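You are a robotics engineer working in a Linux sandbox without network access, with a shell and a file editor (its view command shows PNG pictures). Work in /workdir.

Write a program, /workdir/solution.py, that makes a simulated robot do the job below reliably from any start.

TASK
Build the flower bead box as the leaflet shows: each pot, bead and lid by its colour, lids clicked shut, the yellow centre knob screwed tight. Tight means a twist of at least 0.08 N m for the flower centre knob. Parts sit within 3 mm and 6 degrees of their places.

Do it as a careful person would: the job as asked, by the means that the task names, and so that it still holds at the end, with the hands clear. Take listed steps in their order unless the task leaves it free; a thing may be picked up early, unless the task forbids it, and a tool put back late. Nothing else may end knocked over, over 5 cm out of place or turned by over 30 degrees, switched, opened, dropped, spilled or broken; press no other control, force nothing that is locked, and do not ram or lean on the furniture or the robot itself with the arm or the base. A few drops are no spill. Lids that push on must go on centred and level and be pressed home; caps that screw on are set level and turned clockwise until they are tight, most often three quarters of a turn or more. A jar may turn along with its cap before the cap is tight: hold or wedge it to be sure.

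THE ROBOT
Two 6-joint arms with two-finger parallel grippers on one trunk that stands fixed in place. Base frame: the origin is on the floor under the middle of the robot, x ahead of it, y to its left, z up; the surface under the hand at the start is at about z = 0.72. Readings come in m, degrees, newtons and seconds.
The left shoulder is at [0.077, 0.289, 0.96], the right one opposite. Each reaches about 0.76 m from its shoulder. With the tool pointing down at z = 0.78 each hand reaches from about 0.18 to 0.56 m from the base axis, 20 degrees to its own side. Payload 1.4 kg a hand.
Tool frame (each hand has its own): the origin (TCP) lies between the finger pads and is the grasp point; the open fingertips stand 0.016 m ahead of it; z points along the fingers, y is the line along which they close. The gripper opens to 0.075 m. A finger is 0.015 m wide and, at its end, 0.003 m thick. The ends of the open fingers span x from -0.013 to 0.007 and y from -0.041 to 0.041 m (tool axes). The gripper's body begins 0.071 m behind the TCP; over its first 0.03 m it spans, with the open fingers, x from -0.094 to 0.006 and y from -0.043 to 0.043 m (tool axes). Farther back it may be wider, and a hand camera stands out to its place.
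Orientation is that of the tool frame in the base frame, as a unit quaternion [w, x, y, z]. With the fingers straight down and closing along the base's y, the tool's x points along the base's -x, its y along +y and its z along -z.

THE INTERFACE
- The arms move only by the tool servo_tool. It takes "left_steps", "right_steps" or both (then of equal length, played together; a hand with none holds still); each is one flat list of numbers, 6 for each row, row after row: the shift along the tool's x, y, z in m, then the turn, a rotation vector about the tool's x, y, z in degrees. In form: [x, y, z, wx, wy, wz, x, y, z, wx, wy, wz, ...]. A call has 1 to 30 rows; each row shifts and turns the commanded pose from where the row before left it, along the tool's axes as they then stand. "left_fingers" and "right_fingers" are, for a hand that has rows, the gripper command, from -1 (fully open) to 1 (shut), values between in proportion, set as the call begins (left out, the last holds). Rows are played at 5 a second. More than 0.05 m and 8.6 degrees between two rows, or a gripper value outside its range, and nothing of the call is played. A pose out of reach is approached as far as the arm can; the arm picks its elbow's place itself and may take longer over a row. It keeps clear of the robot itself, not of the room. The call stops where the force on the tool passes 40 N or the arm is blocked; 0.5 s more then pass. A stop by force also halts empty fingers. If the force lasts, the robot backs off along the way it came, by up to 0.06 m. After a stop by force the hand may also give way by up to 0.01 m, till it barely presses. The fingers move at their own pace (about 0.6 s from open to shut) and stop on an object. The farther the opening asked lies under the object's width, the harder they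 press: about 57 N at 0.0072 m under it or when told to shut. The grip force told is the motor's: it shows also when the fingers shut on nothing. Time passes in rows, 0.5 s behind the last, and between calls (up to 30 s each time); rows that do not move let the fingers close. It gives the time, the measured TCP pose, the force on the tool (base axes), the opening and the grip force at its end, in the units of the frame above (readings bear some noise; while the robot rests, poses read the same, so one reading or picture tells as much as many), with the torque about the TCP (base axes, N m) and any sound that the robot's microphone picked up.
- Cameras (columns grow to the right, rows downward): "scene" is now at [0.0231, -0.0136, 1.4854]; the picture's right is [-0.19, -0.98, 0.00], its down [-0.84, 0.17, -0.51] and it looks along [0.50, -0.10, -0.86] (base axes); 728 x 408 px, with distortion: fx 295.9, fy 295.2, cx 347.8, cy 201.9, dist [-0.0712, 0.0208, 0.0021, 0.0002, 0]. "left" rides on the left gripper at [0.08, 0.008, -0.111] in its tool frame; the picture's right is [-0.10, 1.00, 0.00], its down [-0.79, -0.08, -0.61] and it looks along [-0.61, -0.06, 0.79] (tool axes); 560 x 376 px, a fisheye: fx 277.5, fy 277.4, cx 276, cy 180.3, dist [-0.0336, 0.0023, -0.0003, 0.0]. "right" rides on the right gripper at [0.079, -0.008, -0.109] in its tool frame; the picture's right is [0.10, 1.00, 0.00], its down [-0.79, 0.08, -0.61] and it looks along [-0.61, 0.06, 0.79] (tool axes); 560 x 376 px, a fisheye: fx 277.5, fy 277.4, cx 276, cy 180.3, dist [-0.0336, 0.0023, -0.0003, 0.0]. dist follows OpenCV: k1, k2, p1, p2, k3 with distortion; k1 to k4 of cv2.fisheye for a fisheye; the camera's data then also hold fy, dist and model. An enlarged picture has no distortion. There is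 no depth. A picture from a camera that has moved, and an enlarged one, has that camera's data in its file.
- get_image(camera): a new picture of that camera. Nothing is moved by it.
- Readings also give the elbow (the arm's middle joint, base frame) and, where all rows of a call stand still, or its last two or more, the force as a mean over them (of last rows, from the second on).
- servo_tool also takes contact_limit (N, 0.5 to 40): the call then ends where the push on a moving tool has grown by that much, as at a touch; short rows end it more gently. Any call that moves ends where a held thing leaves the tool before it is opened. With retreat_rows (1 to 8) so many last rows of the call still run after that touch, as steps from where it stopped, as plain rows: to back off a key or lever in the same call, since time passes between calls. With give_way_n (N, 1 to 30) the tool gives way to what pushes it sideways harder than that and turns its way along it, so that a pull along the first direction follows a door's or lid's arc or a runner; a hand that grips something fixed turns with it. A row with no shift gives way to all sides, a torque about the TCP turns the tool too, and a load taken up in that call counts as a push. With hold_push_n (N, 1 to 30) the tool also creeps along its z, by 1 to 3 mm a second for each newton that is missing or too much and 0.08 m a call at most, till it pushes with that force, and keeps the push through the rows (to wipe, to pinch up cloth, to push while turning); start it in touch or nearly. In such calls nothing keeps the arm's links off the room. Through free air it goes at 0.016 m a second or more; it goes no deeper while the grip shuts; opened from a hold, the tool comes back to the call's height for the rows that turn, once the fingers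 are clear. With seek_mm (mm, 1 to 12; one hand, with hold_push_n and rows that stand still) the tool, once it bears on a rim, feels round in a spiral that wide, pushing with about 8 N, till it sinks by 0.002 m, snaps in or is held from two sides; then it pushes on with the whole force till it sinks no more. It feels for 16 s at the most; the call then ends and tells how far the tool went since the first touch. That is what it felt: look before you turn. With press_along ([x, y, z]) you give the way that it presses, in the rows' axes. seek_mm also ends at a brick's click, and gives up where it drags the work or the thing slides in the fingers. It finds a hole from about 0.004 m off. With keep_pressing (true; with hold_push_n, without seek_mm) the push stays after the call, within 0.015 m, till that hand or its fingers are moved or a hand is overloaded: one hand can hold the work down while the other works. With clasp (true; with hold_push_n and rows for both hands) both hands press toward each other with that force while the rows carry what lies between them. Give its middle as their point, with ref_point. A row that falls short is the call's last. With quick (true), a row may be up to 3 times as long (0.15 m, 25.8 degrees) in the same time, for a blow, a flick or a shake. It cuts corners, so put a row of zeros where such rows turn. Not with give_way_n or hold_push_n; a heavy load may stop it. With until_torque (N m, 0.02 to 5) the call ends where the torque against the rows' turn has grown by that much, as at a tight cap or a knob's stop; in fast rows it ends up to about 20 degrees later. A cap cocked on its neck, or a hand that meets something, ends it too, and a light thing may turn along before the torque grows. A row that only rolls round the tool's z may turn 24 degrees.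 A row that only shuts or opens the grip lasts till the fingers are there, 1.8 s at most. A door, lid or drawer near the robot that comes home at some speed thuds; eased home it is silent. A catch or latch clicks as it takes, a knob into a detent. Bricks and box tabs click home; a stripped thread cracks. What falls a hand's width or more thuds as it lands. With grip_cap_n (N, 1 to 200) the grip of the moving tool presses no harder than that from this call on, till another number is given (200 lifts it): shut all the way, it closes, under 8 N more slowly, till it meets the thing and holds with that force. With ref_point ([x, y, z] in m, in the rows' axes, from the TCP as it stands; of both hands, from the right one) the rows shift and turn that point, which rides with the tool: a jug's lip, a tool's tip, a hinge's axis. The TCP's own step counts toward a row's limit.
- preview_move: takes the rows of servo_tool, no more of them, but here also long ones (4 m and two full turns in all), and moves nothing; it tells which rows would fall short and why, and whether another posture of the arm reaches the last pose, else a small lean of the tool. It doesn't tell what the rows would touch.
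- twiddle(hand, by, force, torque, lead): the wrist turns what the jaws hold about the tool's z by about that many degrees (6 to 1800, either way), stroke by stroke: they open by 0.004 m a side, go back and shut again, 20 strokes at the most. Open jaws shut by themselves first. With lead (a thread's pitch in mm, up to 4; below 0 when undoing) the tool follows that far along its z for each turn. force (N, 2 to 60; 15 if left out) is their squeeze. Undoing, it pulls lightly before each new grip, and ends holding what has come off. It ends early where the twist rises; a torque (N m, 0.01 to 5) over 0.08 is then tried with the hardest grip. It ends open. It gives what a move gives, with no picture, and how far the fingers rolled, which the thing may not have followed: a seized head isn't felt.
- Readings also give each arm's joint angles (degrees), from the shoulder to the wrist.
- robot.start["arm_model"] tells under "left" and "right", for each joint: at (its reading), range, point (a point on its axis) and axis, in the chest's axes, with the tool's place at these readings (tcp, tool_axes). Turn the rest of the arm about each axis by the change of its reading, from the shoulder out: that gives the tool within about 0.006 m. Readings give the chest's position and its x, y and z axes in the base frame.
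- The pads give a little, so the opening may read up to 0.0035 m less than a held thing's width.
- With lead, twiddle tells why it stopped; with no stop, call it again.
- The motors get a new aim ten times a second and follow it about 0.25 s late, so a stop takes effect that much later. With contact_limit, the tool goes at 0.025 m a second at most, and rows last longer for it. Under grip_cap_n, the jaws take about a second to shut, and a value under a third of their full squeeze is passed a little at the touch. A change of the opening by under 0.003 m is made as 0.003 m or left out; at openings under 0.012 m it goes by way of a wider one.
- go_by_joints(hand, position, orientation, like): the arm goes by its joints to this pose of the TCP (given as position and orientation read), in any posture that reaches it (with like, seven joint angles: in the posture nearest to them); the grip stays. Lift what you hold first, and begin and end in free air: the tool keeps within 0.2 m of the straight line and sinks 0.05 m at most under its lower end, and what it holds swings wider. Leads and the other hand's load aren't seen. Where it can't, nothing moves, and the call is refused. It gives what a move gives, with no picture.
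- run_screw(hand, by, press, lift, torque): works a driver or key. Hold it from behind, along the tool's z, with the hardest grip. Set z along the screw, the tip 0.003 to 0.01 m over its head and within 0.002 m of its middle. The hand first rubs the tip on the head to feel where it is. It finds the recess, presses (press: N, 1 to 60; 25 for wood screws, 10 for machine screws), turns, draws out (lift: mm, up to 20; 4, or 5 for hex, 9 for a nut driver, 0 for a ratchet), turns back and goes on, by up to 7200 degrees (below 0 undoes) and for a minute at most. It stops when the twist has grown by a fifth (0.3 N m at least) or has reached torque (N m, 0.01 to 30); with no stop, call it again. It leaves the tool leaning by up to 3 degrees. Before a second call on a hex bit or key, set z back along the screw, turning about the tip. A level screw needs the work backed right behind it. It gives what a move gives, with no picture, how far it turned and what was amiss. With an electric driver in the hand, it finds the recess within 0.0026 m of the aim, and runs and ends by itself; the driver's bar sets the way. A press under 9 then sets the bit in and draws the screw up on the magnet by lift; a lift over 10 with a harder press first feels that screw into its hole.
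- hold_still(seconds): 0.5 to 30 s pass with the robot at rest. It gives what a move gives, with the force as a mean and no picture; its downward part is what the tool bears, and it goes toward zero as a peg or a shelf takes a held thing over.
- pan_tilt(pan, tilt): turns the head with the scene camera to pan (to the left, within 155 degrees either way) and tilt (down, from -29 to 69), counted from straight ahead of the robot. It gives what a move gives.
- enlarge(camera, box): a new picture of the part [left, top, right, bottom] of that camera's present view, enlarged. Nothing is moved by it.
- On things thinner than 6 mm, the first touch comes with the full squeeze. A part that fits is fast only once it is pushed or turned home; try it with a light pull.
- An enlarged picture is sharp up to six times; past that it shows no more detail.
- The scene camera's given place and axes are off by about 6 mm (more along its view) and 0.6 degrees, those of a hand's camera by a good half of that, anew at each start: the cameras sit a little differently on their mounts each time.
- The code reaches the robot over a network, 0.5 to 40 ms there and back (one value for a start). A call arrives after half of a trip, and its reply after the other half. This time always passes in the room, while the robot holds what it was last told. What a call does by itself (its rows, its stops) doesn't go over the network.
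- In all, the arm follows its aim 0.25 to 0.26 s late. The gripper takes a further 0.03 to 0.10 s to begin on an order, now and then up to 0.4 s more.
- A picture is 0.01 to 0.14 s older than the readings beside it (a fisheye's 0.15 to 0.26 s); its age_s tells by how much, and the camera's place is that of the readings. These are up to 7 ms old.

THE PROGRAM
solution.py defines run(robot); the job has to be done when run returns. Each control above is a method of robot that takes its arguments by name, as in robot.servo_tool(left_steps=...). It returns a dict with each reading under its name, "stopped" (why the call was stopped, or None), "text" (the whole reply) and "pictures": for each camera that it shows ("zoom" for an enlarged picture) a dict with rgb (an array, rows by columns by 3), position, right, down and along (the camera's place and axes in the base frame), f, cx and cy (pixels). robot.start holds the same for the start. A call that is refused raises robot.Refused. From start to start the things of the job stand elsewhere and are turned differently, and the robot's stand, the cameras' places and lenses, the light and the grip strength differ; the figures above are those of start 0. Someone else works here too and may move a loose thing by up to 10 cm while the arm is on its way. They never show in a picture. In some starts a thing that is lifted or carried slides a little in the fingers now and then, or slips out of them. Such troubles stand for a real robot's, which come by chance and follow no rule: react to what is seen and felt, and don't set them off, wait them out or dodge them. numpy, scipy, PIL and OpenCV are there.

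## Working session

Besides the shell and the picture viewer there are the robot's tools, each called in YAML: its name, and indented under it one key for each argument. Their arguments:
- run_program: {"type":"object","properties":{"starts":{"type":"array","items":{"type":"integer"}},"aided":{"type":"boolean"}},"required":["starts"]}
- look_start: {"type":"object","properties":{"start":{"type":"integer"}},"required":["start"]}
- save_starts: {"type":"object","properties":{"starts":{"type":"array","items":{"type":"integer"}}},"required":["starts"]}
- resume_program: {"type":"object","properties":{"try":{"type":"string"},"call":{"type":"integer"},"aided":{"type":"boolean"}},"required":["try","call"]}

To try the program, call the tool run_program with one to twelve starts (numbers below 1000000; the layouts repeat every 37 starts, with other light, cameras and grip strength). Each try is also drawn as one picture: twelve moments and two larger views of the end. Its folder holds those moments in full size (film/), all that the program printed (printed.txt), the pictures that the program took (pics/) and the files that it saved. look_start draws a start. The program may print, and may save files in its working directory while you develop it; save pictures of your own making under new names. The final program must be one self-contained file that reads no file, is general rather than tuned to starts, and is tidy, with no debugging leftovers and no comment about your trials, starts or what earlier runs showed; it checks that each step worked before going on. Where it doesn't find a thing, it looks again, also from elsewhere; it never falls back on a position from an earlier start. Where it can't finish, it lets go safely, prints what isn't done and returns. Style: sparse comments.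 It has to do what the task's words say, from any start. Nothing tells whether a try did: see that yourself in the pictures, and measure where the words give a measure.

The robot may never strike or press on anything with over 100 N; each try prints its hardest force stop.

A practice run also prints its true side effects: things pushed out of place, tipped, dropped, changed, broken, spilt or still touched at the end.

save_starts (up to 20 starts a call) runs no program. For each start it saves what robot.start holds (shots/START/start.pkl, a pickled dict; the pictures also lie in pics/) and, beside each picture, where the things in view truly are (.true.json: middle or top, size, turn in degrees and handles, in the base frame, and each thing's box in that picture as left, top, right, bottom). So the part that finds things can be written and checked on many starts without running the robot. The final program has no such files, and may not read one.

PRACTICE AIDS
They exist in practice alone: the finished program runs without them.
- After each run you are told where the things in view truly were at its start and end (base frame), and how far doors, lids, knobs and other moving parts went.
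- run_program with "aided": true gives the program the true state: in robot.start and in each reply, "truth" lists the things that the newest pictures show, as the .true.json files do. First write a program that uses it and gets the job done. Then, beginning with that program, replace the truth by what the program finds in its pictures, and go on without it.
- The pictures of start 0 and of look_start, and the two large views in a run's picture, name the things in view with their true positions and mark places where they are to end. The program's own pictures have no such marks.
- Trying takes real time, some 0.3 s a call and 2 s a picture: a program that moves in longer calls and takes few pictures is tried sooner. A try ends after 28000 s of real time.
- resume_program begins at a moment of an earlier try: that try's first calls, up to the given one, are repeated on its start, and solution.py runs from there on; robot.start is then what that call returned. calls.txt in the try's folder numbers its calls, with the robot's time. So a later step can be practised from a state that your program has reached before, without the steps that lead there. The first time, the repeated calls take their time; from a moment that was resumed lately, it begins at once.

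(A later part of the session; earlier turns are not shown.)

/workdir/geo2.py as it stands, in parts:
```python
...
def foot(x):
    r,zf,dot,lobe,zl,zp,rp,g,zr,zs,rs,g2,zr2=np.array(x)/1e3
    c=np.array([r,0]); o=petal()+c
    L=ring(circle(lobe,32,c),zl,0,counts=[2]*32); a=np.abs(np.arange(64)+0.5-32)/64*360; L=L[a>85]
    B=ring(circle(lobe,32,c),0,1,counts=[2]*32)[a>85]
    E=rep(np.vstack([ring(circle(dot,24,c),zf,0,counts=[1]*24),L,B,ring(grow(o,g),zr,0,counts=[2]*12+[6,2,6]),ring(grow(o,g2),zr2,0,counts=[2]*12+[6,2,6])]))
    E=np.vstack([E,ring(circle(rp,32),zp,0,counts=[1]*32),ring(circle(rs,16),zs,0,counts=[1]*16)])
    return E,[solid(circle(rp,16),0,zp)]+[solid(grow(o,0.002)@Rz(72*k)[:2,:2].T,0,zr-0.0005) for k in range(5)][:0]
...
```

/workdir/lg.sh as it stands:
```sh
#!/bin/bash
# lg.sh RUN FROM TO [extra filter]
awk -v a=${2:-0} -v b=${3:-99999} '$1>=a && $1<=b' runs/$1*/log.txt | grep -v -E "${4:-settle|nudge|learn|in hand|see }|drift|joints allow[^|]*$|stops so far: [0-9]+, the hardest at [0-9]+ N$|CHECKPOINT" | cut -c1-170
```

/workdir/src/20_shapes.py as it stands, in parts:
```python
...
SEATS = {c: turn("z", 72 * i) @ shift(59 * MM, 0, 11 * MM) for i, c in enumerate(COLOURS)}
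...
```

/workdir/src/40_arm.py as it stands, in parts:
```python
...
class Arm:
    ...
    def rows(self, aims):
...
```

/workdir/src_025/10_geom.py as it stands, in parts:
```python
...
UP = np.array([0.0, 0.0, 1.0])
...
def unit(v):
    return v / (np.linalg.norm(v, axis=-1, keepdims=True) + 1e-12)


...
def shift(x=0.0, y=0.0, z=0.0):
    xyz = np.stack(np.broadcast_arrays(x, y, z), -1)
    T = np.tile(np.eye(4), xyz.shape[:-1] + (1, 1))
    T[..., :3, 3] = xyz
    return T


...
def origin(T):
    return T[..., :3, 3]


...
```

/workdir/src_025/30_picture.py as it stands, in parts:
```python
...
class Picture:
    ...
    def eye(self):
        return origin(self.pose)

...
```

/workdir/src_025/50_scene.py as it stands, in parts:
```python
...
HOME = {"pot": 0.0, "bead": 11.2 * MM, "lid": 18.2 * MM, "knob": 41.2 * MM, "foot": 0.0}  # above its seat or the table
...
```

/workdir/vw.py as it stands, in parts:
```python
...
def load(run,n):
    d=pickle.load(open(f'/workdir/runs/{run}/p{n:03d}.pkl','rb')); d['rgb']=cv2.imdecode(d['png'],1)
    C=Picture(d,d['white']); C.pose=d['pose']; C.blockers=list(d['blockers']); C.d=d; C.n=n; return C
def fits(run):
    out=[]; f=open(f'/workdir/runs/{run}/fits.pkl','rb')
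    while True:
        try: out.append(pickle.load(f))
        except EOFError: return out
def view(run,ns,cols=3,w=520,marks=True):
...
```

View /workdir/runs/028_start85/film.png

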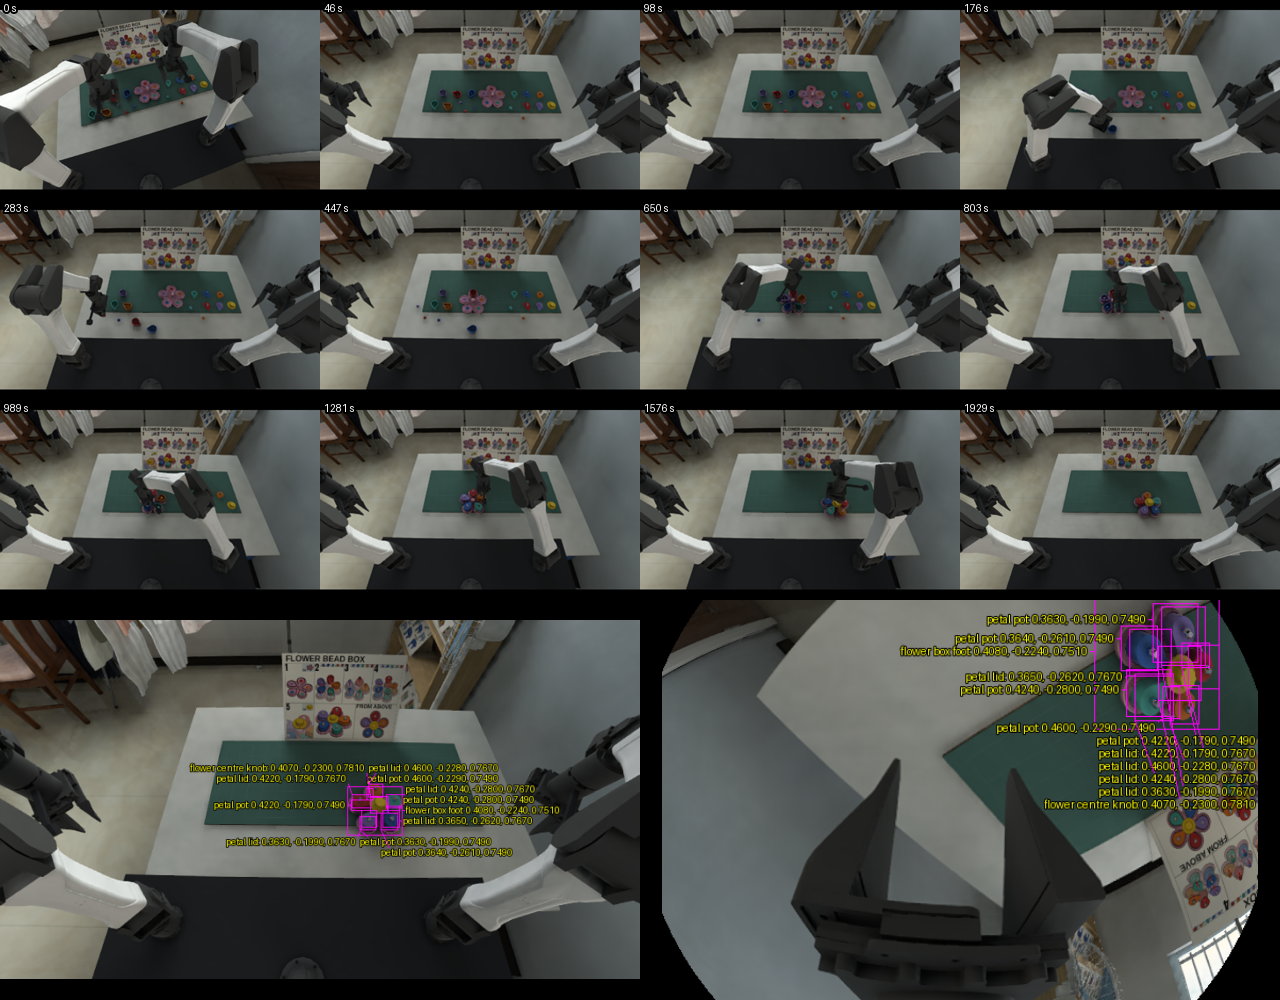

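```bash
cd /workdir && ./lg.sh 028_start85 1305 1460 "settle|nudge|learn"
```

```text
1305   see foot p216 q 0.772 [432.7  -0.4 727.3] yaw -0.7 tilt 0.5
1305   see fitted orange lid p216 q 0.981 [450.7 -57.3 756.8] yaw -72.9 tilt 1.3
1305 FITTED orange lid 0.981 [0.37 0.36 0.9 ] [ 1.2 -0.7 -0.2]
1305 STEP the knob real 2573 cpu 110
1305 route yellow knob 0.14 right grip 288.0 0.0 [ 0.4328 -0.0008  0.7685] 11.277 True
1312   see yellow knob p217 q 0.856 [ 411.  -522.6  728.1] yaw 17.8 tilt 1.0
1317   see yellow knob p218 q 0.912 [ 409.6 -523.9  727.7] yaw 17.3 tilt 0.8
1322   see held yellow knob p219 q 0.87 [ 406.9 -522.7  744.5] yaw 18.2 tilt 1.0
1322   in hand moved along 0.544 across 0.937 [-0.1 -0.2  0.9] trust 1.0 gap 31.2
1330   see held yellow knob p220 q 0.903 [433.6  -0.3 803.2] yaw 72.3 tilt 1.0
1330   in hand moved along -0.196 across 0.964 [ 0.3  0.1 -1.5] trust 1.0 gap 31.2
1330   see foot p220 q 0.801 [431.   -0.6 728.8] yaw -0.9 tilt 0.4
1334   see held yellow knob p221 q 0.85 [431.3  -0.5 780.7] yaw 72.0 tilt 0.2
1334   in hand moved along 0.171 across 0.445 [-0.  -0.9  0.1] trust 1.3 gap 31.2
1334   see foot p221 q 0.792 [431.1   0.3 728.6] yaw -0.7 tilt 0.2
1334   miss [-0.0163  0.7343  0.5208] [-0.1 -0.5  0.2]
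1341   see held yellow knob p222 q 0.824 [431.   -0.4 776.4] yaw 74.4 tilt 0.8
1341   in hand moved along -0.004 across 0.229 [ 0.4 -1.   2.2] trust 1.6 gap 30.9
1341   see foot p222 q 0.824 [431.8   0.3 728.3] yaw -0.6 tilt 0.3
1341   sunk [-0.9672 -0.6398  6.9189] by arm [-0.321  -0.4535  6.5807]
1350   see foot p223 q 0.809 [431.6   0.6 728.1] yaw -0.6 tilt 0.3
1350   see fitted yellow knob p223 q 0.847 [430.5   0.2 775.9] yaw 0.6 tilt 1.9
1350 KNOB 0.847 [-1.3012 -0.2693 47.8292] 1.677 -0.575
1358   turn 105.0 0.78 0.02 [2.8, 1.7, 5.0]
1363   see foot p224 q 0.81 [431.7   0.3 727.9] yaw -0.6 tilt 0.3
1363   see fitted yellow knob p224 q 0.82 [430.6  -0.2 775.4] yaw 0.1 tilt 1.5
1363 KNOB 0.82 [-1.2272 -0.2885 47.4522] 1.173 -0.634
1375   turn 105.0 0.91 0.04 [0.0, -0.9, 2.6]
1380   see foot p225 q 0.817 [431.7   0.3 727.9] yaw -0.6 tilt 0.2
1380   see fitted yellow knob p225 q 0.854 [430.4  -0.1 775.4] yaw 0.4 tilt 1.7
1380 KNOB 0.854 [-1.3491 -0.3118 47.4851] 1.48 -0.605
1389   turn 105.0 0.94 0.06 [2.1, 0.9, 3.0]
1394   see foot p226 q 0.821 [432.    0.4 728. ] yaw -0.6 tilt 0.2
1394   see fitted yellow knob p226 q 0.843 [430.7  -0.1 775.3] yaw 0.5 tilt 1.8
1394 KNOB 0.843 [-1.4068 -0.3919 47.3724] 1.578 -0.628
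1406   turn 105.0 0.79 0.06 [4.8, 2.9, 5.0]
1411   see foot p227 q 0.824 [432.1   0.  727.8] yaw -0.7 tilt 0.1
1411   see fitted yellow knob p227 q 0.86 [431.4  -0.4 773.6] yaw 0.7 tilt 0.8
1411 KNOB 0.86 [-0.7662 -0.3484 45.841 ] 0.819 -0.686
1420   turn 105.0 1.07 0.05 [0.4, 0.7, 1.8]
1425   see foot p228 q 0.821 [432.    0.2 727.8] yaw -0.6 tilt 0.1
1425   see fitted yellow knob p228 q 0.862 [430.7  -0.2 774.8] yaw -0.8 tilt 1.8
1425 KNOB 0.862 [-1.3926 -0.37   46.9967] 1.759 -0.625
1430 TROUBLE the thread does not take
1430 STEP the knob real 2831 cpu 116
1442   foot at [ 0.4327 -0.0013  0.7274] -0.706 0.728
1442 STEP the knob real 2854 cpu 118
1442 route yellow knob 0.718 right grip 144.0 0.0 [ 0.4327 -0.0013  0.7672] 155.294 True
1452   see yellow knob p235 q 0.944 [431.7  -1.  774.4] yaw -0.6 tilt 0.3
1459   see yellow knob p236 q 0.849 [431.1  -1.5 774. ] yaw -0.9 tilt 0.3
```

```bash
cd /workdir && for s in 46 55 45 42 83 92 75 77 80 81 84; do echo $s $(grep -E "KNOB" runs/028_start$s/log.txt | sed -E 's/.*\[ *[-0-9.]+ +[-0-9.]+ +([0-9]+\.[0-9]).*\] ([0-9]+\.[0-9]).*/\1(\2)/' | tr '\n' ' '); done
```

```text
46 46.7(0.6) 46.0(0.5) 45.4(0.5) 44.9(0.6) 44.3(0.6) 43.6(0.6) 42.9(0.7) 42.2(0.7) 41.7(0.7) 41.0(0.6)
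55 46.6(0.8) 46.0(0.8) 45.3(0.9) 44.4(0.6) 43.8(0.6) 43.1(0.6) 42.4(0.7) 41.8(0.7) 41.1(0.7) 40.3(0.5)
45 47.0(0.9) 46.4(0.7) 45.6(0.7) 44.9(0.7) 44.1(0.7) 43.5(0.7) 42.9(0.7) 42.0(0.7) 41.4(0.7) 40.7(0.7)
42 46.2(0.2) 45.6(0.1) 44.9(0.2) 44.2(0.3) 43.5(0.4) 42.8(0.2) 42.3(0.3) 41.5(0.1) 41.0(0.2) 40.4(0.3)
83 46.7(0.7) 46.0(0.5) 45.6(0.6) 44.9(0.7) 44.2(0.7) 43.5(0.6) 42.8(0.7) 42.0(0.6) 41.3(0.8) 40.6(0.7)
92 46.7(0.6) 45.9(0.7) 45.2(0.6) 44.6(0.5) 44.1(0.5) 43.4(0.6) 42.7(0.6) 42.0(0.6) 41.3(0.4) 40.7(0.4)
75 46.3(0.2) 45.7(0.3) 45.1(0.2) 44.3(0.2) 43.5(0.1) 42.8(0.3) 42.1(0.2) 41.4(0.2) 40.8(0.2) 40.1(0.3)
77 47.1(0.6) 46.7(0.7) 45.7(0.6) 45.1(0.6) 44.3(0.6) 43.7(0.5) 43.1(0.5) 42.3(0.6) 41.6(0.6) 41.0(0.5)
80 47.2(0.6) 46.5(0.6) 45.8(0.6) 45.0(0.4) 44.3(0.6) 43.8(0.6) 42.9(0.7) 42.4(0.7) 41.7(0.4) 40.9(0.6)
81 47.1(0.1) 46.4(0.0) 45.7(0.0) 45.1(0.0) 44.3(0.0) 43.6(0.0) 43.0(0.1) 42.2(0.0) 41.4(0.1) 40.8(0.0)
84 45.9(0.6) 45.5(0.7) 44.7(0.7) 44.0(0.7) 43.3(0.7) 42.7(0.7) 42.2(0.7) 41.4(0.7) 40.8(0.7) 40.0(0.6)
```

```bash
cd /workdir && ./lg.sh 028_start85 1459 1570 "settle|nudge|learn" | head -70; python3 - <<'E'
import pickle
for n in range(219,250):
    try: d=pickle.load(open(f'runs/028_start85/p{n:03d}.pkl','rb'))
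    except Exception as e: continue
    t=d.get('truth')
    if t:
        t=t['things'] if isinstance(t,dict) else t
        print(n,[(x['name'][-4:],x.get('centre'),x.get('yaw'),x.get('tilt'),x.get('foot_top_z')) for x in t if 'knob' in x['name'] or 'foot' in x['name']])
E
cat vw.py
```

```text
1459   see yellow knob p236 q 0.849 [431.1  -1.5 774. ] yaw -0.9 tilt 0.3
1464   see held yellow knob p237 q 0.903 [425.5  -6.  777. ] yaw -0.5 tilt 1.6
1464   in hand moved along 0.097 across 0.874 [-0.3  0.2  0.3] trust 1.7 gap 30.7
1467   see held yellow knob p238 q 0.913 [425.7  -4.8 782.8] yaw -6.4 tilt 2.9
1467   in hand moved along 0.25 across 0.247 [-0.5  0.6  0.2] trust 2.7 gap 30.7
1467   see foot p238 q 0.865 [423.3  -4.8 736.7] yaw -6.3 tilt 2.4
1480   see held yellow knob p239 q 0.935 [420.7  -7.4 778.6] yaw -12.6 tilt 3.4
1480   in hand moved along 0.135 across 0.358 [-1.1 -0.2  0.3] trust 3.0 gap 30.7
1480   see foot p239 q 0.848 [418.1  -7.7 732.4] yaw -9.9 tilt 2.9
1480   miss [-0.7895  0.5867  6.3461] [-0.5 -0.5 -3.5]
1490   see held yellow knob p240 q 0.915 [417.9  -8.6 778.4] yaw -16.2 tilt 3.9
1490   in hand moved along 0.133 across 0.305 [-0.4  0.   0.2] trust 3.3 gap 30.7
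1490   see foot p240 q 0.86 [415.1  -9.1 732.2] yaw -11.9 tilt 3.4
1490   miss [-0.7292  0.6195  6.3512] [ 0.2 -0.3 -2. ]
1501   see held yellow knob p241 q 0.905 [414.6  -9.1 778.8] yaw 17.4 tilt 3.4
1501   in hand moved along -0.25 across 0.507 [ 1.7  0.5 35.6] trust 3.6 gap 30.7
1501   see foot p241 q 0.857 [411.8  -9.1 732.7] yaw -12.8 tilt 3.2
1501   miss [-0.558   0.5469  6.6975] [ 0.6 -0.  -0.9]
1511   see held yellow knob p242 q 0.91 [411.3 -10.9 777.8] yaw 52.2 tilt 3.0
1511   in hand moved along -0.165 across 0.63 [ 1.4  0.4 35.6] trust 3.9 gap 30.7
1511   see foot p242 q 0.853 [408.7 -10.9 731.6] yaw -13.3 tilt 2.9
1511   miss [-0.5313  0.6498  6.5313] [ 0.4  0.1 -0.5]
1521   see held yellow knob p243 q 0.916 [408.6 -11.7 777.9] yaw 51.9 tilt 3.2
1521   in hand moved along -0.119 across 0.247 [-0.2  0.   0.4] trust 4.2 gap 30.7
1521   see foot p243 q 0.847 [406.1 -11.7 731.8] yaw -13.4 tilt 2.9
1521   miss [-0.4398  0.6259  6.7036] [ 0.4 -0.1  0. ]
1531   see held yellow knob p244 q 0.904 [405.4 -13.1 777.7] yaw 87.3 tilt 2.8
1531   in hand moved along -0.236 across 0.297 [ 1.4  0.3 35.7] trust 4.5 gap 30.7
1531   see foot p244 q 0.845 [402.9 -12.8 731.4] yaw -13.0 tilt 2.8
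1531   miss [-0.4677  0.6933  6.5336] [0.4 0.2 0.4]
1531 TROUBLE the yellow knob does not line up
1531 STEP the knob real 3163 cpu 124
1560   down 42.36
1568   foot at [ 0.4024 -0.2724  0.7274] -78.982 0.746
1568 STEP the knob real 3285 cpu 126
1568 route yellow knob 0.834 right grip 180.0 0.0 [ 0.4024 -0.2724  0.7672] -114.982 True
219 [('foot', [0.432, -0.005, 0.751], -90.0, 0, [0.726, 0.776])]
220 [('foot', [0.432, -0.005, 0.751], -90.0, 0, [0.726, 0.776])]
221 [('foot', [0.432, -0.005, 0.751], -90.0, 0, [0.726, 0.776])]
222 [('foot', [0.432, -0.004, 0.751], -90.0, 0, [0.726, 0.776])]
223 [('foot', [0.432, -0.004, 0.751], -90.0, 0, [0.726, 0.776])]
224 [('foot', [0.432, -0.005, 0.751], -90.0, 0, [0.726, 0.776])]
225 [('foot', [0.432, -0.005, 0.751], -90.0, 0, [0.726, 0.776])]
226 [('foot', [0.432, -0.005, 0.751], -90.0, 0, [0.726, 0.776])]
227 [('foot', [0.432, -0.005, 0.751], -90.0, 0, [0.726, 0.776])]
228 [('foot', [0.432, -0.005, 0.751], -90.0, 0, [0.726, 0.776])]
235 [('foot', [0.432, -0.005, 0.751], -90.0, 0, [0.726, 0.776])]
236 [('foot', [0.432, -0.005, 0.751], -90.0, 0, [0.726, 0.776])]
237 [('foot', [0.426, -0.009, 0.753], -90.0, 2, [0.725, 0.781])]
238 [('foot', [0.425, -0.007, 0.759], -96.0, 2, [0.73, 0.788])]
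239 [('foot', [0.42, -0.012, 0.755], -99.0, 3, [0.724, 0.786])]
240 [('foot', [0.417, -0.012, 0.755], -101.0, 3, [0.723, 0.787])]
241 [('foot', [0.414, -0.013, 0.755], -102.0, 3, [0.724, 0.786])]
242 [('foot', [0.411, -0.015, 0.754], -103.0, 3, [0.724, 0.785])]
243 [('foot', [0.408, -0.016, 0.754], -103.0, 3, [0.724, 0.785])]
244 [('foot', [0.405, -0.017, 0.754], -102.0, 2, [0.724, 0.784])]
from lib import *
import lib
def load(run,n):
    d=pickle.load(open(f'/workdir/runs/{run}/p{n:03d}.pkl','rb')); d['rgb']=cv2.imdecode(d['png'],1)
    C=Picture(d,d['white']); C.pose=d['pose']; C.blockers=list(d['blockers']); C.d=d; C.n=n; return C
def fits(run):
    out=[]; f=open(f'/workdir/runs/{run}/fits.pkl','rb')
    while True:
        try: out.append(pickle.load(f))
        except EOFError: return out
def view(run,ns,cols=3,w=520,marks=True):
    F=fits(run); ims=[]
    for n in ns:
        C=load(run,n); im=cv2.resize(C.rgb,None,fx=2,fy=2,interpolation=cv2.INTER_CUBIC)
        im=(255*(im/255/ (np.percentile(im,99.5)/255)).clip(0,1)**0.8).astype(np.uint8)
        for tag,k,T,q in F:
            if k==n and marks:
                kind=tag.split()[-1]; kind='foot' if kind not in SHAPES else kind
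                draw(C,SHAPES[kind],T,2,im,(255,255,0) if kind!='foot' else (0,255,0))
        cv2.putText(im,str(n),(10,50),0,1.6,(255,255,255),3); ims.append(im)
    save(ims,min(cols,len(ims)),w=w)
if __name__=='__main__':
    a=sys.argv; view(a[1],[int(x) for x in a[3:]],*[int(x) for x in a[2].split(':')])
```

```bash
cd /workdir && python3 - <<'E'
from vw import *
view('028_start85',[222,223,224,227,228,236],3,520,False)
E
./lg.sh 028_start85 1334 1350 "xxx" | head -50
```

```text
1334     nudge [ 0.    1.    0.   -0.62  0.05 -0.06] [-0.04  1.    0.1  -0.79 -0.04 -0.08] [0.03 0.01]
1334     settle [-0.2 -0.1  0.5 -0.1 -0.5  0. ]
1334   see held yellow knob p221 q 0.85 [431.3  -0.5 780.7] yaw 72.0 tilt 0.2
1334   in hand moved along 0.171 across 0.445 [-0.  -0.9  0.1] trust 1.3 gap 31.2
1334   see foot p221 q 0.792 [431.1   0.3 728.6] yaw -0.7 tilt 0.2
1334   miss [-0.0163  0.7343  0.5208] [-0.1 -0.5  0.2]
1334     settle [-0.   0.7 -2.  -0.1 -0.5  0.2]
1335     nudge [ 0.    0.24  0.   -0.27 -0.22 -0.19] [-0.09  0.15 -0.2  -0.23 -0.2  -0.2 ] [0.05 0.05]
1335     settle [-1.4  0.  -1.5 -0.4 -0.4  0.1]
1336     nudge [ 0.    0.21  0.    0.09 -0.27 -0.08] [-0.02  0.79 -0.31  0.2  -0.22 -0.  ] [-0.08 -0.17]
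1336     settle [ 0.5  0.7  3.4 -0.2 -1.   0.1]
1338     nudge [ 0.   -0.42  0.    0.11 -0.1  -0.09] [ 0.01 -0.   -0.01  0.08  0.06 -0.1 ] [ 0.03 -0.36]
1338     settle [ 0.7  1.   3.4 -0.1 -1.  -0. ]
1338     settle [ 0.7  1.   1.9 -0.1 -1.  -0. ]
1339     nudge [ 0.   -0.23  0.   -0.08 -0.12  0.02] [-0.04 -0.67  0.23 -0.18 -0.06 -0.02] [-0.08 -0.16]
1339     settle [-0.9  0.  -2.6 -0.5 -0.6  0. ]
1340     nudge [ 0.    0.32  0.   -0.07 -0.16  0.  ] [ 0.03  0.08  0.1  -0.19 -0.08  0.  ] [-0.02 -0.05]
1340     settle [-0.7 -0.4 -1.5 -0.6 -0.6 -0. ]
1341     nudge [ 0.    0.19  0.    0.05 -0.    0.03] [ 0.01  0.16  0.27 -0.11  0.08  0.01] [-0.01 -0.04]
1341     settle [ 0.3  0.5  0.9 -0.3 -0.8 -0. ]
1341     settle [ 0.3  0.5 -0.6 -0.3 -0.8 -0. ]
1341   see held yellow knob p222 q 0.824 [431.   -0.4 776.4] yaw 74.4 tilt 0.8
1341   in hand moved along -0.004 across 0.229 [ 0.4 -1.   2.2] trust 1.6 gap 30.9
1341   see foot p222 q 0.824 [431.8   0.3 728.3] yaw -0.6 tilt 0.3
1341   sunk [-0.9672 -0.6398  6.9189] by arm [-0.321  -0.4535  6.5807]
1350   see foot p223 q 0.809 [431.6   0.6 728.1] yaw -0.6 tilt 0.3
1350   see fitted yellow knob p223 q 0.847 [430.5   0.2 775.9] yaw 0.6 tilt 1.9
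1350 KNOB 0.847 [-1.3012 -0.2693 47.8292] 1.677 -0.575
```

View /workdir/m.png

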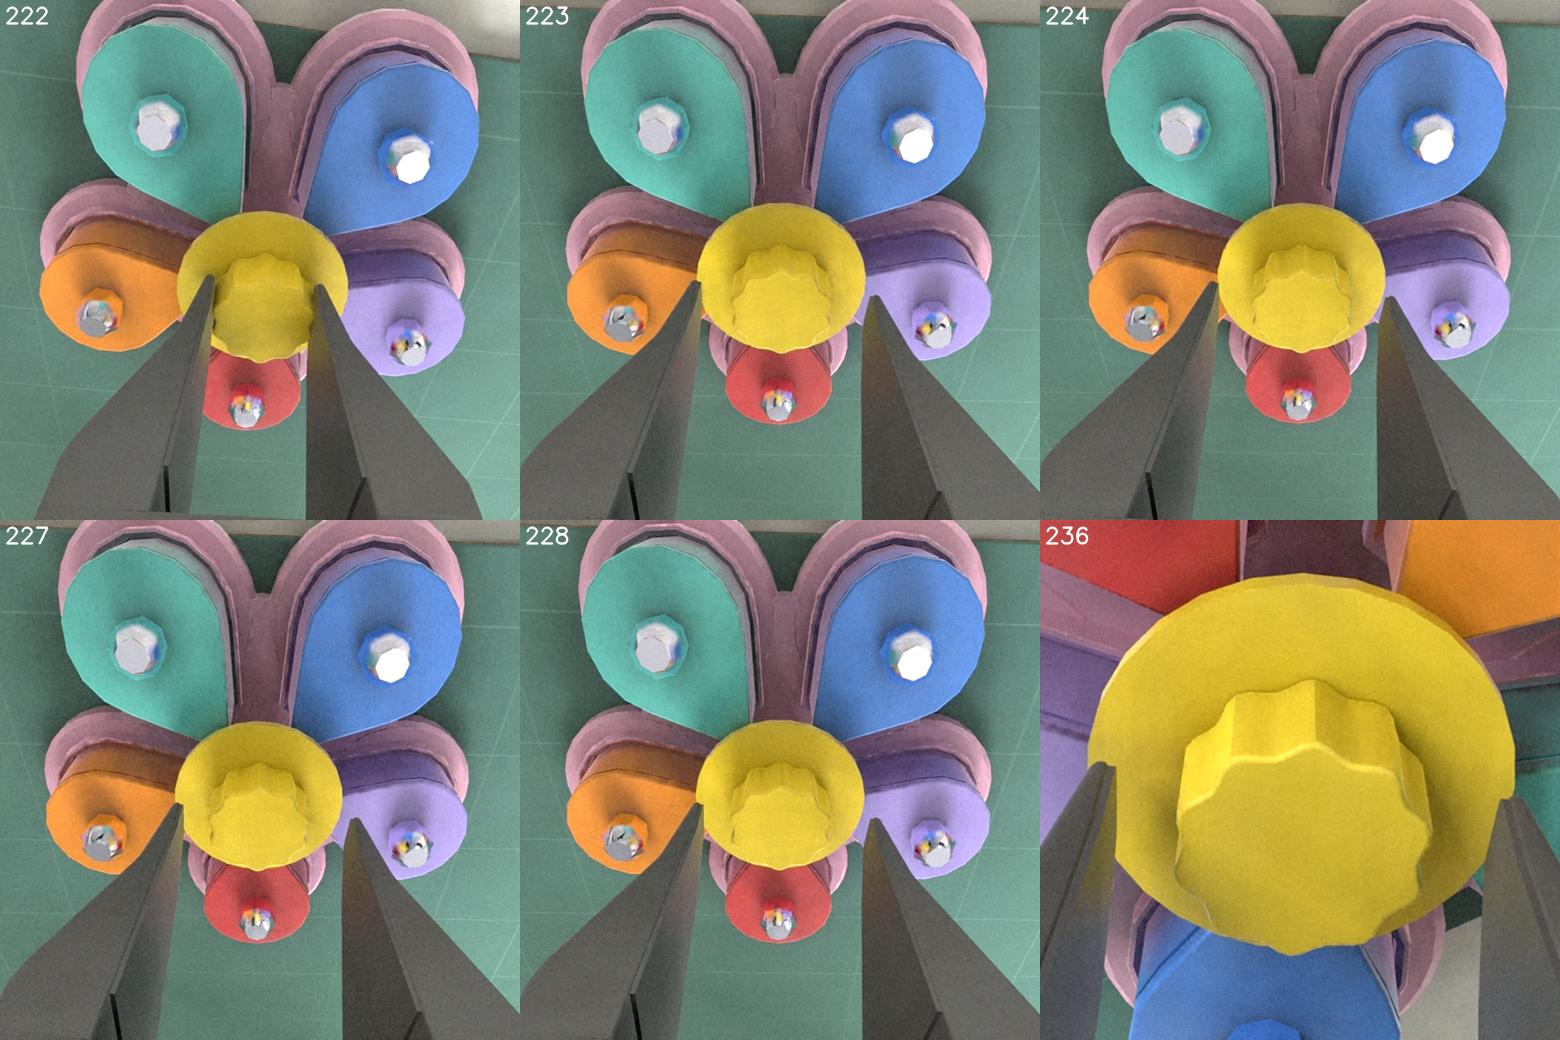

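```bash
cd /workdir && for r in runs/028_start* runs/025_start*; do echo $r $(awk '/STEP the knob/{f=1} f' $r/log.txt | grep -E "sunk|KNOB" | head -3 | sed -E 's/by arm.*//; s/KNOB [0-9.]+//' | cut -d' ' -f2- | tr '\n' '|'); done; ./lg.sh 028_start55 1230 1330 "settle|nudge|learn|in hand" | head -60
```

```text
runs/028_start42 sunk [ 0.6351 -0.7584 6.8969] | [ 0.8463 -0.5498 46.2903] 0.259 2.275| [ 0.8302 -0.582 45.6735] 0.198 2.284|
runs/028_start45 sunk [ 0.3213 -1.0276 6.2182] | [ 0.2383 -1.1499 47.0083] 0.929 72.964| [ 0.1755 -1.2122 46.4018] 0.779 72.942|
runs/028_start46 sunk [ 0.6474 -0.0903 6.1606] | [ 0.7149 -0.1398 46.796 ] 0.686 1.212| [ 0.6648 -0.1387 46.0073] 0.565 1.169|
runs/028_start55 sunk [-0.5654 -0.6709 6.0681] | [-0.7649 -0.599 46.6994] 0.857 1.925| [-0.7523 -0.6801 46.0235] 0.865 1.835|
runs/028_start75 sunk [ 0.0535 -0.9984 6.4468] | [ 0.6007 -1.0536 46.3807] 0.22 0.892| [ 0.6803 -0.8066 45.7694] 0.352 0.706|
runs/028_start77 sunk [ 0.5116 -1.1272 6.5536] | [ 0.4398 -1.1707 47.1298] 0.636 72.618| [ 0.4495 -1.3333 46.7058] 0.73 72.605|
runs/028_start80 sunk [1.316 0.0886 6.6199] | [ 1.279 -0.1873 47.2055] 0.638 -0.128| [ 1.311 -0.2459 46.5626] 0.608 -0.172|
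runs/028_start81 sunk [0.359 0.6751 6.5962] | [ 1.0247 0.7126 47.1887] 0.195 -73.632| [ 0.9795 0.7809 46.483 ] 0.07 -73.643|
runs/028_start83 sunk [0.5447 0.4599 7.0476] | [ 0.5484 -0.2648 46.7969] 0.735 1.294| [ 0.4343 -0.2877 46.0781] 0.578 1.317|
runs/028_start84 sunk [ 0.4531 -0.3897 5.9732] | [ 0.5004 -0.1329 45.933 ] 0.605 0.075| [ 0.757 -0.082 45.5181] 0.745 0.013|
runs/028_start85 sunk [-0.9672 -0.6398 6.9189] | [-1.3012 -0.2693 47.8292] 1.677 -0.575| [-1.2272 -0.2885 47.4522] 1.173 -0.634|
runs/028_start92 sunk [-0.1222 -0.7546 6.0038] | [-0.2288 -0.6487 46.7211] 0.693 0.528| [-0.2712 -0.5931 45.9854] 0.721 0.48|
runs/025_start38 sunk [ 1.2607 -0.165 6.5077] | [ 1.0716 -0.6491 46.8878] 0.569 1.13| [ 1.1191 -0.7306 46.3525] 0.443 1.122|
runs/025_start39 sunk [ 0.9756 -0.1408 7.3758] | [ 0.8703 -0.2402 46.6912] 0.426 -0.28| [ 0.7944 -0.2781 45.8731] 0.365 -0.258|
runs/025_start42 sunk [ 0.875 -0.4538 6.3317] | [ 0.6733 -0.6483 46.6536] 0.478 2.247| [ 0.6384 -0.6196 45.8984] 0.447 2.199|
runs/025_start45 sunk [ 0.2684 -0.9391 6.5975] | [ 0.344 -1.0701 46.8292] 0.688 72.415| [ 0.3209 -1.0571 46.178 ] 0.645 72.408|
runs/025_start46
runs/025_start50 sunk [ 0.6321 -0.889 6.3985] | [ 1.0482 -1.0712 47.3871] 0.264 0.094| [ 1.2374 -1.1325 46.9834] 0.44 -0.002|
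runs/025_start51 sunk [ 1.3128 -0.0957 6.3726] | [ 1.2197 -0.2677 47.0607] 0.291 -0.673| [ 1.2371 -0.2484 46.3296] 0.265 -0.729|
runs/025_start52 sunk [0.4172 0.9026 6.0885] | [ 0.5705 1.1223 46.9593] 0.312 -70.54| [ 0.6655 1.1721 46.4075] 0.669 -70.712|
runs/025_start53 sunk [-0.5607 0.7119 5.7655] | [-0.496 0.974 46.7371] 0.315 -141.877| [-0.4898 1.0147 46.224 ] 0.336 -141.863|
runs/025_start54 sunk [ 0.8217 -0.0336 5.6954] | [ 0.8573 -0.3431 46.5588] 0.627 0.415| [ 0.8931 -0.356 45.9077] 0.614 0.446|
runs/025_start55
runs/025_start56 sunk [ 1.0629 -0.3262 6.1769] | [ 1.1679 -0.4925 46.9294] 0.345 1.054| [ 1.13 -0.461 46.1507] 0.398 1.046|
1231   see held orange lid p215 q 1.0 [436.1 -29.3 762.5] yaw -67.5 tilt 0.6
1231   see foot p215 q 0.772 [414.4  25.4 726.8] yaw 4.2 tilt 0.1
1231   miss [0.632  0.1568 1.8526] [-0.2 -0.3  0. ]
1238   see held orange lid p216 q 0.989 [436.7 -29.4 757.3] yaw -67.3 tilt 0.4
1238   see foot p216 q 0.786 [414.5  25.4 726.5] yaw 4.2 tilt 0.1
1238   sunk [-0.0887 -0.3882  1.9681] by arm [-0.3129 -0.3087  1.8856]
1240   press 10 [-3.0, -1.4, 7.2] [ 1.9793 -1.4373 -0.7623]
1241   press 13 [2.2, 1.4, 11.9] [ 2.131  -1.399  -1.4801]
1242   press 16 [-1.5, -0.5, 14.7] [ 2.0707 -1.923  -2.1822]
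1243   press 19 [0.7, 1.4, 17.9] [ 1.9139 -2.1316 -2.7799]
1244    REPLY heard: snap
1244   press 22 [1.3, 1.8, 20.3] [ 1.2222 -2.3802 -4.1982]
1249   see foot p217 q 0.726 [414.4  25.3 727.2] yaw 4.2 tilt 0.3
1249   see fitted orange lid p217 q 0.909 [436.9 -30.1 755.7] yaw -67.2 tilt 1.0
1249 FITTED orange lid 0.909 [ 0.73 -0.01 -0.53] [ 0.4 -1.   0.6]
1249 STEP the knob real 2648 cpu 106
1249 route yellow knob 0.414 right grip 0.0 0.0 [0.4143 0.0251 0.7684] -55.78 True
1255   see yellow knob p218 q 0.874 [ 426.8 -410.1  726.5] yaw 20.3 tilt 1.4
1260   see yellow knob p219 q 0.896 [ 427.7 -408.9  725.8] yaw 55.9 tilt 0.8
1268   see held yellow knob p220 q 0.812 [ 429.2 -410.2  745.1] yaw 57.9 tilt 1.0
1268 TROUBLE no room to turn the knob
1268 STEP the knob real 2684 cpu 108
1288   down 2.754
1298   foot at [0.4172 0.0248 0.7276] 2.819 0.868
1298   see yellow knob p222 q 0.977 [251.7   3.3 721.1] yaw 23.7 tilt 0.0
1298 STEP the knob real 2735 cpu 109
1298 route yellow knob 0.024 left grip 288.0 0.0 [0.4172 0.0248 0.7672] 134.819 True
1306   see yellow knob p227 q 0.847 [250.1   5.9 723.8] yaw 22.3 tilt 0.6
1311   see yellow knob p228 q 0.939 [249.6   4.5 723.2] yaw 22.1 tilt 0.4
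1316   see held yellow knob p229 q 0.857 [248.1   6.4 741.6] yaw 22.2 tilt 0.6
1324   see held yellow knob p230 q 0.854 [417.3  25.2 799.8] yaw 145.1 tilt 0.3
1324   see foot p230 q 0.826 [414.5  23.7 727.3] yaw 2.0 tilt 0.7
1329   see held yellow knob p231 q 0.88 [414.4  23.4 779.7] yaw 144.6 tilt 1.2
1329   see foot p231 q 0.823 [413.8  23.  727.1] yaw 1.8 tilt 0.6
1329   miss [-0.1874 -0.6749  0.3102] [-0.1 -0.4 -0.2]
```

```bash
cd /workdir && cat > bias.py <<'E'
from vw import *
import collections
R=collections.defaultdict(list)
for run in sorted(glob.glob('runs/028_start*')+glob.glob('runs/025_start*')):
    run=run[5:]; F=fits(run); foot={n:T for tag,n,T,q in F if tag=='foot'}
    last=None; rows=collections.defaultdict(list)
    for tag,n,T,q in F:
        if tag.startswith('fitted') and q>0.75 and n in foot:
            _,c,k=tag.split(); home=SEATS.get(c,np.eye(4))@shift(z=HOME[k]); P=foot[n]@home
            d=pickle.load(open(f'runs/{run}/p{n:03d}.pkl','rb')); eye=origin(d['pose'])
            ray=unit(origin(P)-eye); h=unit(np.r_[ray[:2],0]); a=np.cross(UP,h); e=(origin(T)-origin(P))*1e3
            rows[k].append([e@h,e@a,e[2],np.linalg.norm(origin(P)-eye)*1e3,np.degrees(np.arccos(-ray[2]))])
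    for k,v in rows.items():
        v=np.array(v); R[k]+=list(v)
        if k=='knob': print(run,'mean',v[:-1].mean(0).round(2),'last',v[-1].round(2))
for k,v in R.items():
    v=np.array(v); print(k,len(v),np.median(v,0).round(2),v.std(0).round(2))
E
python3 bias.py
```

```text
025_start38 mean [ -1.33  -0.15   2.69 164.36  33.07] last [ -1.2   -0.07  -0.26 179.32  28.69]
025_start39 mean [ -0.95  -0.02   2.56 155.93  31.07] last [ -0.97  -0.05  -0.15 174.3   26.75]
025_start42 mean [ -0.89   0.04   2.46 157.89  31.37] last [ -0.95  -0.38  -0.31 176.28  26.96]
025_start45 mean [ -0.98  -0.54   2.62 163.04  31.1 ] last [ -0.81  -0.31  -0.19 178.11  26.98]
025_start50 mean [ -1.49   0.22   3.02 164.02  32.72] last [ -1.26   0.19   0.06 178.5   27.65]
025_start51 mean [ -1.3   -0.1    2.87 155.48  32.04] last [ -1.14   0.03  -0.24 172.27  28.15]
025_start52 mean [ -1.22  -0.39   2.66 156.65  33.13] last [ -1.13  -0.39  -0.17 170.37  29.24]
025_start53 mean [ -1.07  -0.34   2.42 158.95  33.2 ] last [ -1.05  -0.22  -0.29 173.54  28.16]
025_start54 mean [ -0.91  -0.27   2.29 158.61  33.02] last [ -0.94  -0.25  -0.12 173.67  29.09]
025_start56 mean [ -1.22  -0.31   2.58 161.95  33.45] last [ -1.18  -0.32   0.12 177.14  29.55]
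028_start42 mean [ -0.99  -0.05   2.08 157.76  31.47] last [ -1.03  -0.04  -0.26 172.51  27.48]
028_start45 mean [ -1.06  -0.42   2.7  162.62  31.06] last [ -1.    -0.37  -0.09 179.65  27.26]
028_start46 mean [ -0.64  -0.26   2.71 156.47  31.57] last [ -0.99   0.14   0.02 173.14  28.12]
028_start55 mean [ -0.91   0.27   2.34 166.37  33.1 ] last [ -1.26   0.11   0.22 180.23  29.61]
028_start75 mean [ -1.09   0.21   2.07 163.17  32.81] last [ -0.97   0.14  -0.97 181.54  28.46]
028_start77 mean [ -1.18  -0.49   2.91 155.43  31.79] last [ -1.01  -0.37   0.22 172.87  27.45]
028_start80 mean [ -1.2   -0.46   2.89 160.24  32.67] last [ -0.89  -0.12  -0.5  176.61  28.35]
028_start81 mean [ -1.25   0.13   2.82 158.87  33.57] last [ -1.19   0.25   0.   176.02  29.14]
028_start83 mean [ -0.62  -0.13   2.61 164.44  32.29] last [ -0.69   0.37  -1.11 179.78  28.02]
028_start84 mean [ -0.68  -0.21   1.9  161.05  32.18] last [ -0.71   0.13  -0.55 176.53  28.08]
028_start85 mean [ -1.2   -0.31   6.   165.35  30.89] last [ -1.4   -0.35   5.8  164.22  30.85]
028_start92 mean [ -0.73  -0.07   2.5  157.14  31.8 ] last [ -0.95   0.01   0.4  174.77  27.29]
pot 120 [  0.1    0.04  -0.08 188.23  27.03] [0.42 0.3  0.39 6.68 8.48]
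bead 112 [ -1.15   0.02   3.06 188.72  25.74] [0.51 0.4  0.49 4.94 4.56]
lid 120 [  0.65  -0.05  -0.05 189.65  25.1 ] [0.8  0.29 1.28 5.59 8.4 ]
knob 238 [ -1.04  -0.18   2.33 160.59  32.1 ] [0.23 0.24 2.1  5.88 1.5 ]
```

```bash
cd /workdir && cat src/30_picture.py
```

```text
# ---------------------------------------------------------------- pictures

HUES = {  # hue from, hue to, least saturation
    "red": (347, 368, 0.5), "orange": (11, 35, 0.55), "yellow": (41, 58, 0.55), "teal": (166, 190, 0.45),
    "blue": (210, 234, 0.5), "purple": (241, 268, 0.28), "pink": (308, 343, 0.17), "mat": (150, 190, 0.2),
}


class Picture:
    def __init__(self, data, white=None):
        self.rgb = np.ascontiguousarray(data["rgb"])
        u, _, v = np.linalg.svd(np.array([data["right"], data["down"], data["along"]]).T)
        self.pose = shift(*data["position"])
        self.pose[:3, :3] = u @ v
        self.f = np.array([data["f"], data.get("fy", data["f"])])
        self.centre = np.array([data["cx"], data["cy"]])
        self.size = np.array(self.rgb.shape[1::-1])
        self.model, self.k = data.get("model"), data.get("dist")
        self.smooth = cv2.GaussianBlur(self.rgb.astype(np.float32), (0, 0), 0.9)
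        self.white = self.grey() if white is None else white
        self.blockers = []
        self.slopes = {}

    def grey(self):
        px = self.smooth.reshape(-1, 3)
        top = px.max(1)
        px = px[(top - px.min(1) < 0.22 * top) & (top < 250)]
        return np.median(px[px.mean(1) > 0.7 * np.percentile(px.mean(1), 90)], 0)

    @property
    def eye(self):
        return origin(self.pose)

    def pixel(self, X):
        k = self.k
        if self.model == "fisheye":
            r = np.hypot(X[..., 0], X[..., 1]) + 1e-12
            a = np.arctan2(r, X[..., 2])
            u = X[..., :2] * (a * np.polyval([k[3], k[2], k[1], k[0], 1], a * a) / r)[..., None]
        else:
            u = X[..., :2] / np.maximum(X[..., 2:], 1e-3)
            if self.model == "radial":
                x, y = u[..., 0], u[..., 1]
                r2 = x * x + y * y
                g = np.polyval([k[4], k[1], k[0], 1], r2)
                u = np.stack([x * g + 2 * k[2] * x * y + k[3] * (r2 + 2 * x * x),
                              y * g + k[2] * (r2 + 2 * y * y) + 2 * k[3] * x * y], -1)
        return u * self.f + self.centre

    def project(self, points):
        return self.pixel((np.asarray(points, float) - self.eye) @ self.pose[:3, :3])

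    def ground(self, uv, z):
        """Where the ray through a pixel meets the height z."""
        X = np.r_[(np.asarray(uv) - self.centre) / self.f, 1.0]
        for _ in range(40):
            X[:2] += (uv - self.pixel(X)) / self.f
        d = self.pose[:3, :3] @ X
        return self.eye + d * (z - self.eye[2]) / min(d[2], -1e-3)

    def slide(self, T, height, doubt=0.0):
        """Moves a pose along the line of sight towards its height: a bead's size tells its distance poorly."""
        ray = origin(T) - self.eye
        step = ray * (height - T[2, 3]) / ray[2]
        own = 0.06 * np.linalg.norm(ray) * ray[2]
        return shift(*step * own ** 2 / (own ** 2 + doubt ** 2)) @ T if np.linalg.norm(step) < 9 * MM else T

    def scale(self, point):
        """Metres per pixel at a point."""
        return np.linalg.norm(point - self.eye) / self.f[0]

    def inside(self, uv, margin=4):
        return ((uv >= margin) & (uv < self.size - margin)).all(-1)

    def mask(self, colour):
        if not hasattr(self, "hsv"):
            self.hsv = cv2.cvtColor((self.smooth / self.white).astype(np.float32), cv2.COLOR_RGB2HSV)
        low, high, saturation = HUES[colour]
        h, s, v = np.moveaxis(self.hsv, -1, 0)
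        found = ((h - low) % 360 < high - low) & (s > saturation) & (v > 0.08)
        return cv2.morphologyEx(found.astype(np.uint8), cv2.MORPH_OPEN, np.ones((3, 3), np.uint8))

    def blobs(self, colour, z):
        """(place, area, cut by the picture's edge) for each patch of a colour, holes filled."""
        found = []
        for contour in cv2.findContours(self.mask(colour), cv2.RETR_EXTERNAL, cv2.CHAIN_APPROX_NONE)[0]:
            m = cv2.moments(contour)
            if m["m00"] > 12:
                p = self.ground(np.array([m["m10"], m["m01"]]) / m["m00"], z)
                area = (m["m00"] + len(contour) / 2) * self.scale(p) ** 2
                found.append((p, area, not self.inside(contour[:, 0], 2).all()))
        return found

    def sample(self, image, uv):
        flat = uv.reshape(len(uv), -1, 2).astype(np.float32)
        values = cv2.remap(image, flat[..., 0], flat[..., 1], cv2.INTER_LINEAR, borderMode=cv2.BORDER_REPLICATE)
        return values.reshape(*uv.shape[:-1], -1)

    def share(self, colour, points):
        """The share of these points that shows the colour."""
        uv = self.project(points)
        uv = uv[self.inside(uv) & ~self.hidden(points)]
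        return self.sample(self.mask(colour), uv).mean() if len(uv) else 0.0

    def hidden(self, points, more=()):
        out = np.zeros(len(points), bool)
        for solid in [*self.blockers, *more]:
            a = points @ solid[:, :3].T + solid[:, 3] + 0.2 * MM
            b = solid[:, :3] @ self.eye + solid[:, 3] + 0.2 * MM
            t = a / np.where(np.abs(a - b) < 1e-12, 1e-12, a - b)
            enter = np.where(a > 0, np.where(b > 0, 2, t), 0).max(1)
            out |= enter < np.where((a <= 0) & (b > 0), t, 1).min(1)
        return out

    def edges(self, shape, T):
        """The shape's edge samples that this picture can show."""
        eye = apply(inv(T), self.eye)
        E = shape.edges(eye)
        facing = (unit(eye - E[:, :3]) * E[:, 6:9]).sum(1)
        E = E[facing > -1e-9]
        P = apply(T, E[:, :3])
        return E[self.inside(self.project(P)) & ~self.hidden(P, shape.solids_at(T))]

    def trace(self, E, T):
        P = apply(T, E[:, :3])
        uv = self.project(P)
        return uv, unit(self.project(P + 1e-4 * E[:, 3:6] @ T[:3, :3].T) - uv)

    def match(self, shape, poses, reach, cell=0.6 * MM):
        """Slides each pose across the picture; gives (score, pose), the best first."""
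        step = max(1, int(round(cell / self.scale(origin(poses[0])))))
        if step not in self.slopes:
            small = cv2.resize(self.smooth, None, fx=1 / step, fy=1 / step, interpolation=cv2.INTER_AREA)
            small = cv2.GaussianBlur(small, (0, 0), 0.6) if step > 1 else small
            gx, gy = cv2.Sobel(small, -1, 1, 0) / 8, cv2.Sobel(small, -1, 0, 1) / 8
            g = np.stack([np.linalg.norm(gx * np.cos(a) + gy * np.sin(a), axis=2)
                          for a in np.arange(12) * np.pi / 12])
            g /= g + 5
            self.slopes[step] = g - 0.8 * g.mean(0)
        k = max(1, int(reach / self.scale(origin(poses[0])) / step))
        windows = np.lib.stride_tricks.sliding_window_view(
            np.pad(self.slopes[step], ((0, 0), (k, k + 1), (k, k + 1))), (2 * k + 1, 2 * k + 1), (1, 2))
        found = []
        for T in poses:
            E = self.edges(shape, T)
            if len(E) < 12:
                continue
            uv, along = self.trace(E, T)
            way = np.round(np.arctan2(-along[:, 0], along[:, 1]) / np.pi * 12).astype(int) % 12
            i, j = np.round((uv + 0.5) / step - 0.5).astype(int).T
            score = windows[way, j, i].sum(0) / len(E) ** 0.7
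            v, u = np.unravel_index(score.argmax(), score.shape)
            depth = (origin(T) - self.eye) @ self.pose[:3, 2]
            move = self.pose[:3, :2] @ (np.array([u - k, v - k]) * step / self.f) * depth
            found.append((score.max(), shift(*move) @ T))
        return sorted(found, key=lambda item: -item[0])

    def fit(self, shape, T, reach=1.5 * MM, slack=(0.02, 0.02, 0.02, 10, 10, 10), about=None):
        """Pulls the shape's edges onto the picture's; gives the pose and the share of edges found."""
        about = T if about is None else about
        stiff = 1 / np.r_[slack[:3], np.radians(slack[3:])] ** 2
        first = max(reach / self.scale(origin(T)), 2)
        for sigma in np.geomspace(first, 1, int(np.log(first) / 0.45) + 2):
            E = self.edges(shape, T)
            if len(E) < 12:
                return T, 0.0
            uv, along = self.trace(E, T)
            across = np.c_[along[:, 1], -along[:, 0]]
            s = np.arange(-int(2.5 * sigma + 3), int(2.5 * sigma + 3) + 1)
            grid = (uv[:, None, None] + s[:, None, None] * across[:, None, None]
                    + np.linspace(-2.5, 2.5, 5)[:, None] * along[:, None, None])
            profile = self.sample(self.smooth, grid).mean(2)
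            g = np.linalg.norm(profile[:, 2:] - profile[:, :-2], axis=2) / 2
            a, b, c = g[:, :-2], g[:, 1:-1], g[:, 2:]
            strength = np.where((b >= a) & (b > c), b * b / (b * b + 6), 0)
            peaks = s[2:-2] + np.clip(0.5 * (a - c) / np.minimum(a - 2 * b + c, -1e-6), -1, 1)
            peaks += (uv * across).sum(1)[:, None]
            for _ in range(3):
                P = apply(T, E[:, :3])
                now = self.project(P)
                miss = peaks - (now * across).sum(1)[:, None]
                best = np.arange(len(E)), (strength * np.exp(-0.5 * (miss / sigma) ** 2)).argmax(1)
                miss = miss[best]
                weight = strength[best] / (1 + (1.5 * miss / sigma) ** 2) ** 2 / (2 * sigma) ** 2
                G = np.stack([((self.project(P + 1e-5 * d) - now) * across).sum(1) * 1e5 for d in np.eye(3)], 1)
                J = np.c_[G, np.cross(P - origin(T), G)]
                back = np.r_[origin(about) - origin(T), np.radians(rotvec(about @ inv(T)))]
                d = np.linalg.solve((J.T * weight) @ J + np.diag(stiff), J.T @ (weight * miss) + stiff * back)
                T = placed(spin(np.degrees(d[3:])) @ T, origin(T) + d[:3])
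        self.last = (E, now + miss[:, None] * across, across, weight)  #D
        return T, np.mean((np.abs(miss) < 1.5) & (strength[best] > 0.2))

    def locate(self, shape, T, reach=3 * MM, depth=0.01, yaws=(0,), tilt=0, slack=None, poses=None):
        """Searches round a pose: sideways by reach, along the view by the share depth."""
        size = np.ptp(shape.fixed[:, :3], axis=0).max()
        scales = 1 + np.linspace(-depth, depth, 1 + 2 * int(round(depth * size / (3 * MM) + 0.3 * (depth > 0))))
        tilts = [spin([a, b, 0]) for a, b in itertools.product({-tilt, 0, tilt}, repeat=2)]
        poses = [t @ T @ turn("z", a) for a in yaws for t in tilts] if poses is None else poses
        poses = [placed(P, self.eye + (origin(T) - self.eye) * s) for P in poses for s in scales]
        cell = np.clip(size / 100, 0.35 * MM, 1.1 * MM)
        slack = (0.02, 0.02, 0.02, 10, 10, 10) if slack is None else slack
        best = T, 0.0
        for _, guess in self.match(shape, poses, reach, cell)[:max(3, 1800 // len(shape.fixed))] + [(0, T)]:
            found = self.fit(shape, guess, 2 * cell, slack, placed(guess, origin(T)))
            best = max(best, found, key=lambda item: item[1])
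            if best[1] > 0.9:
                break
        return best
```

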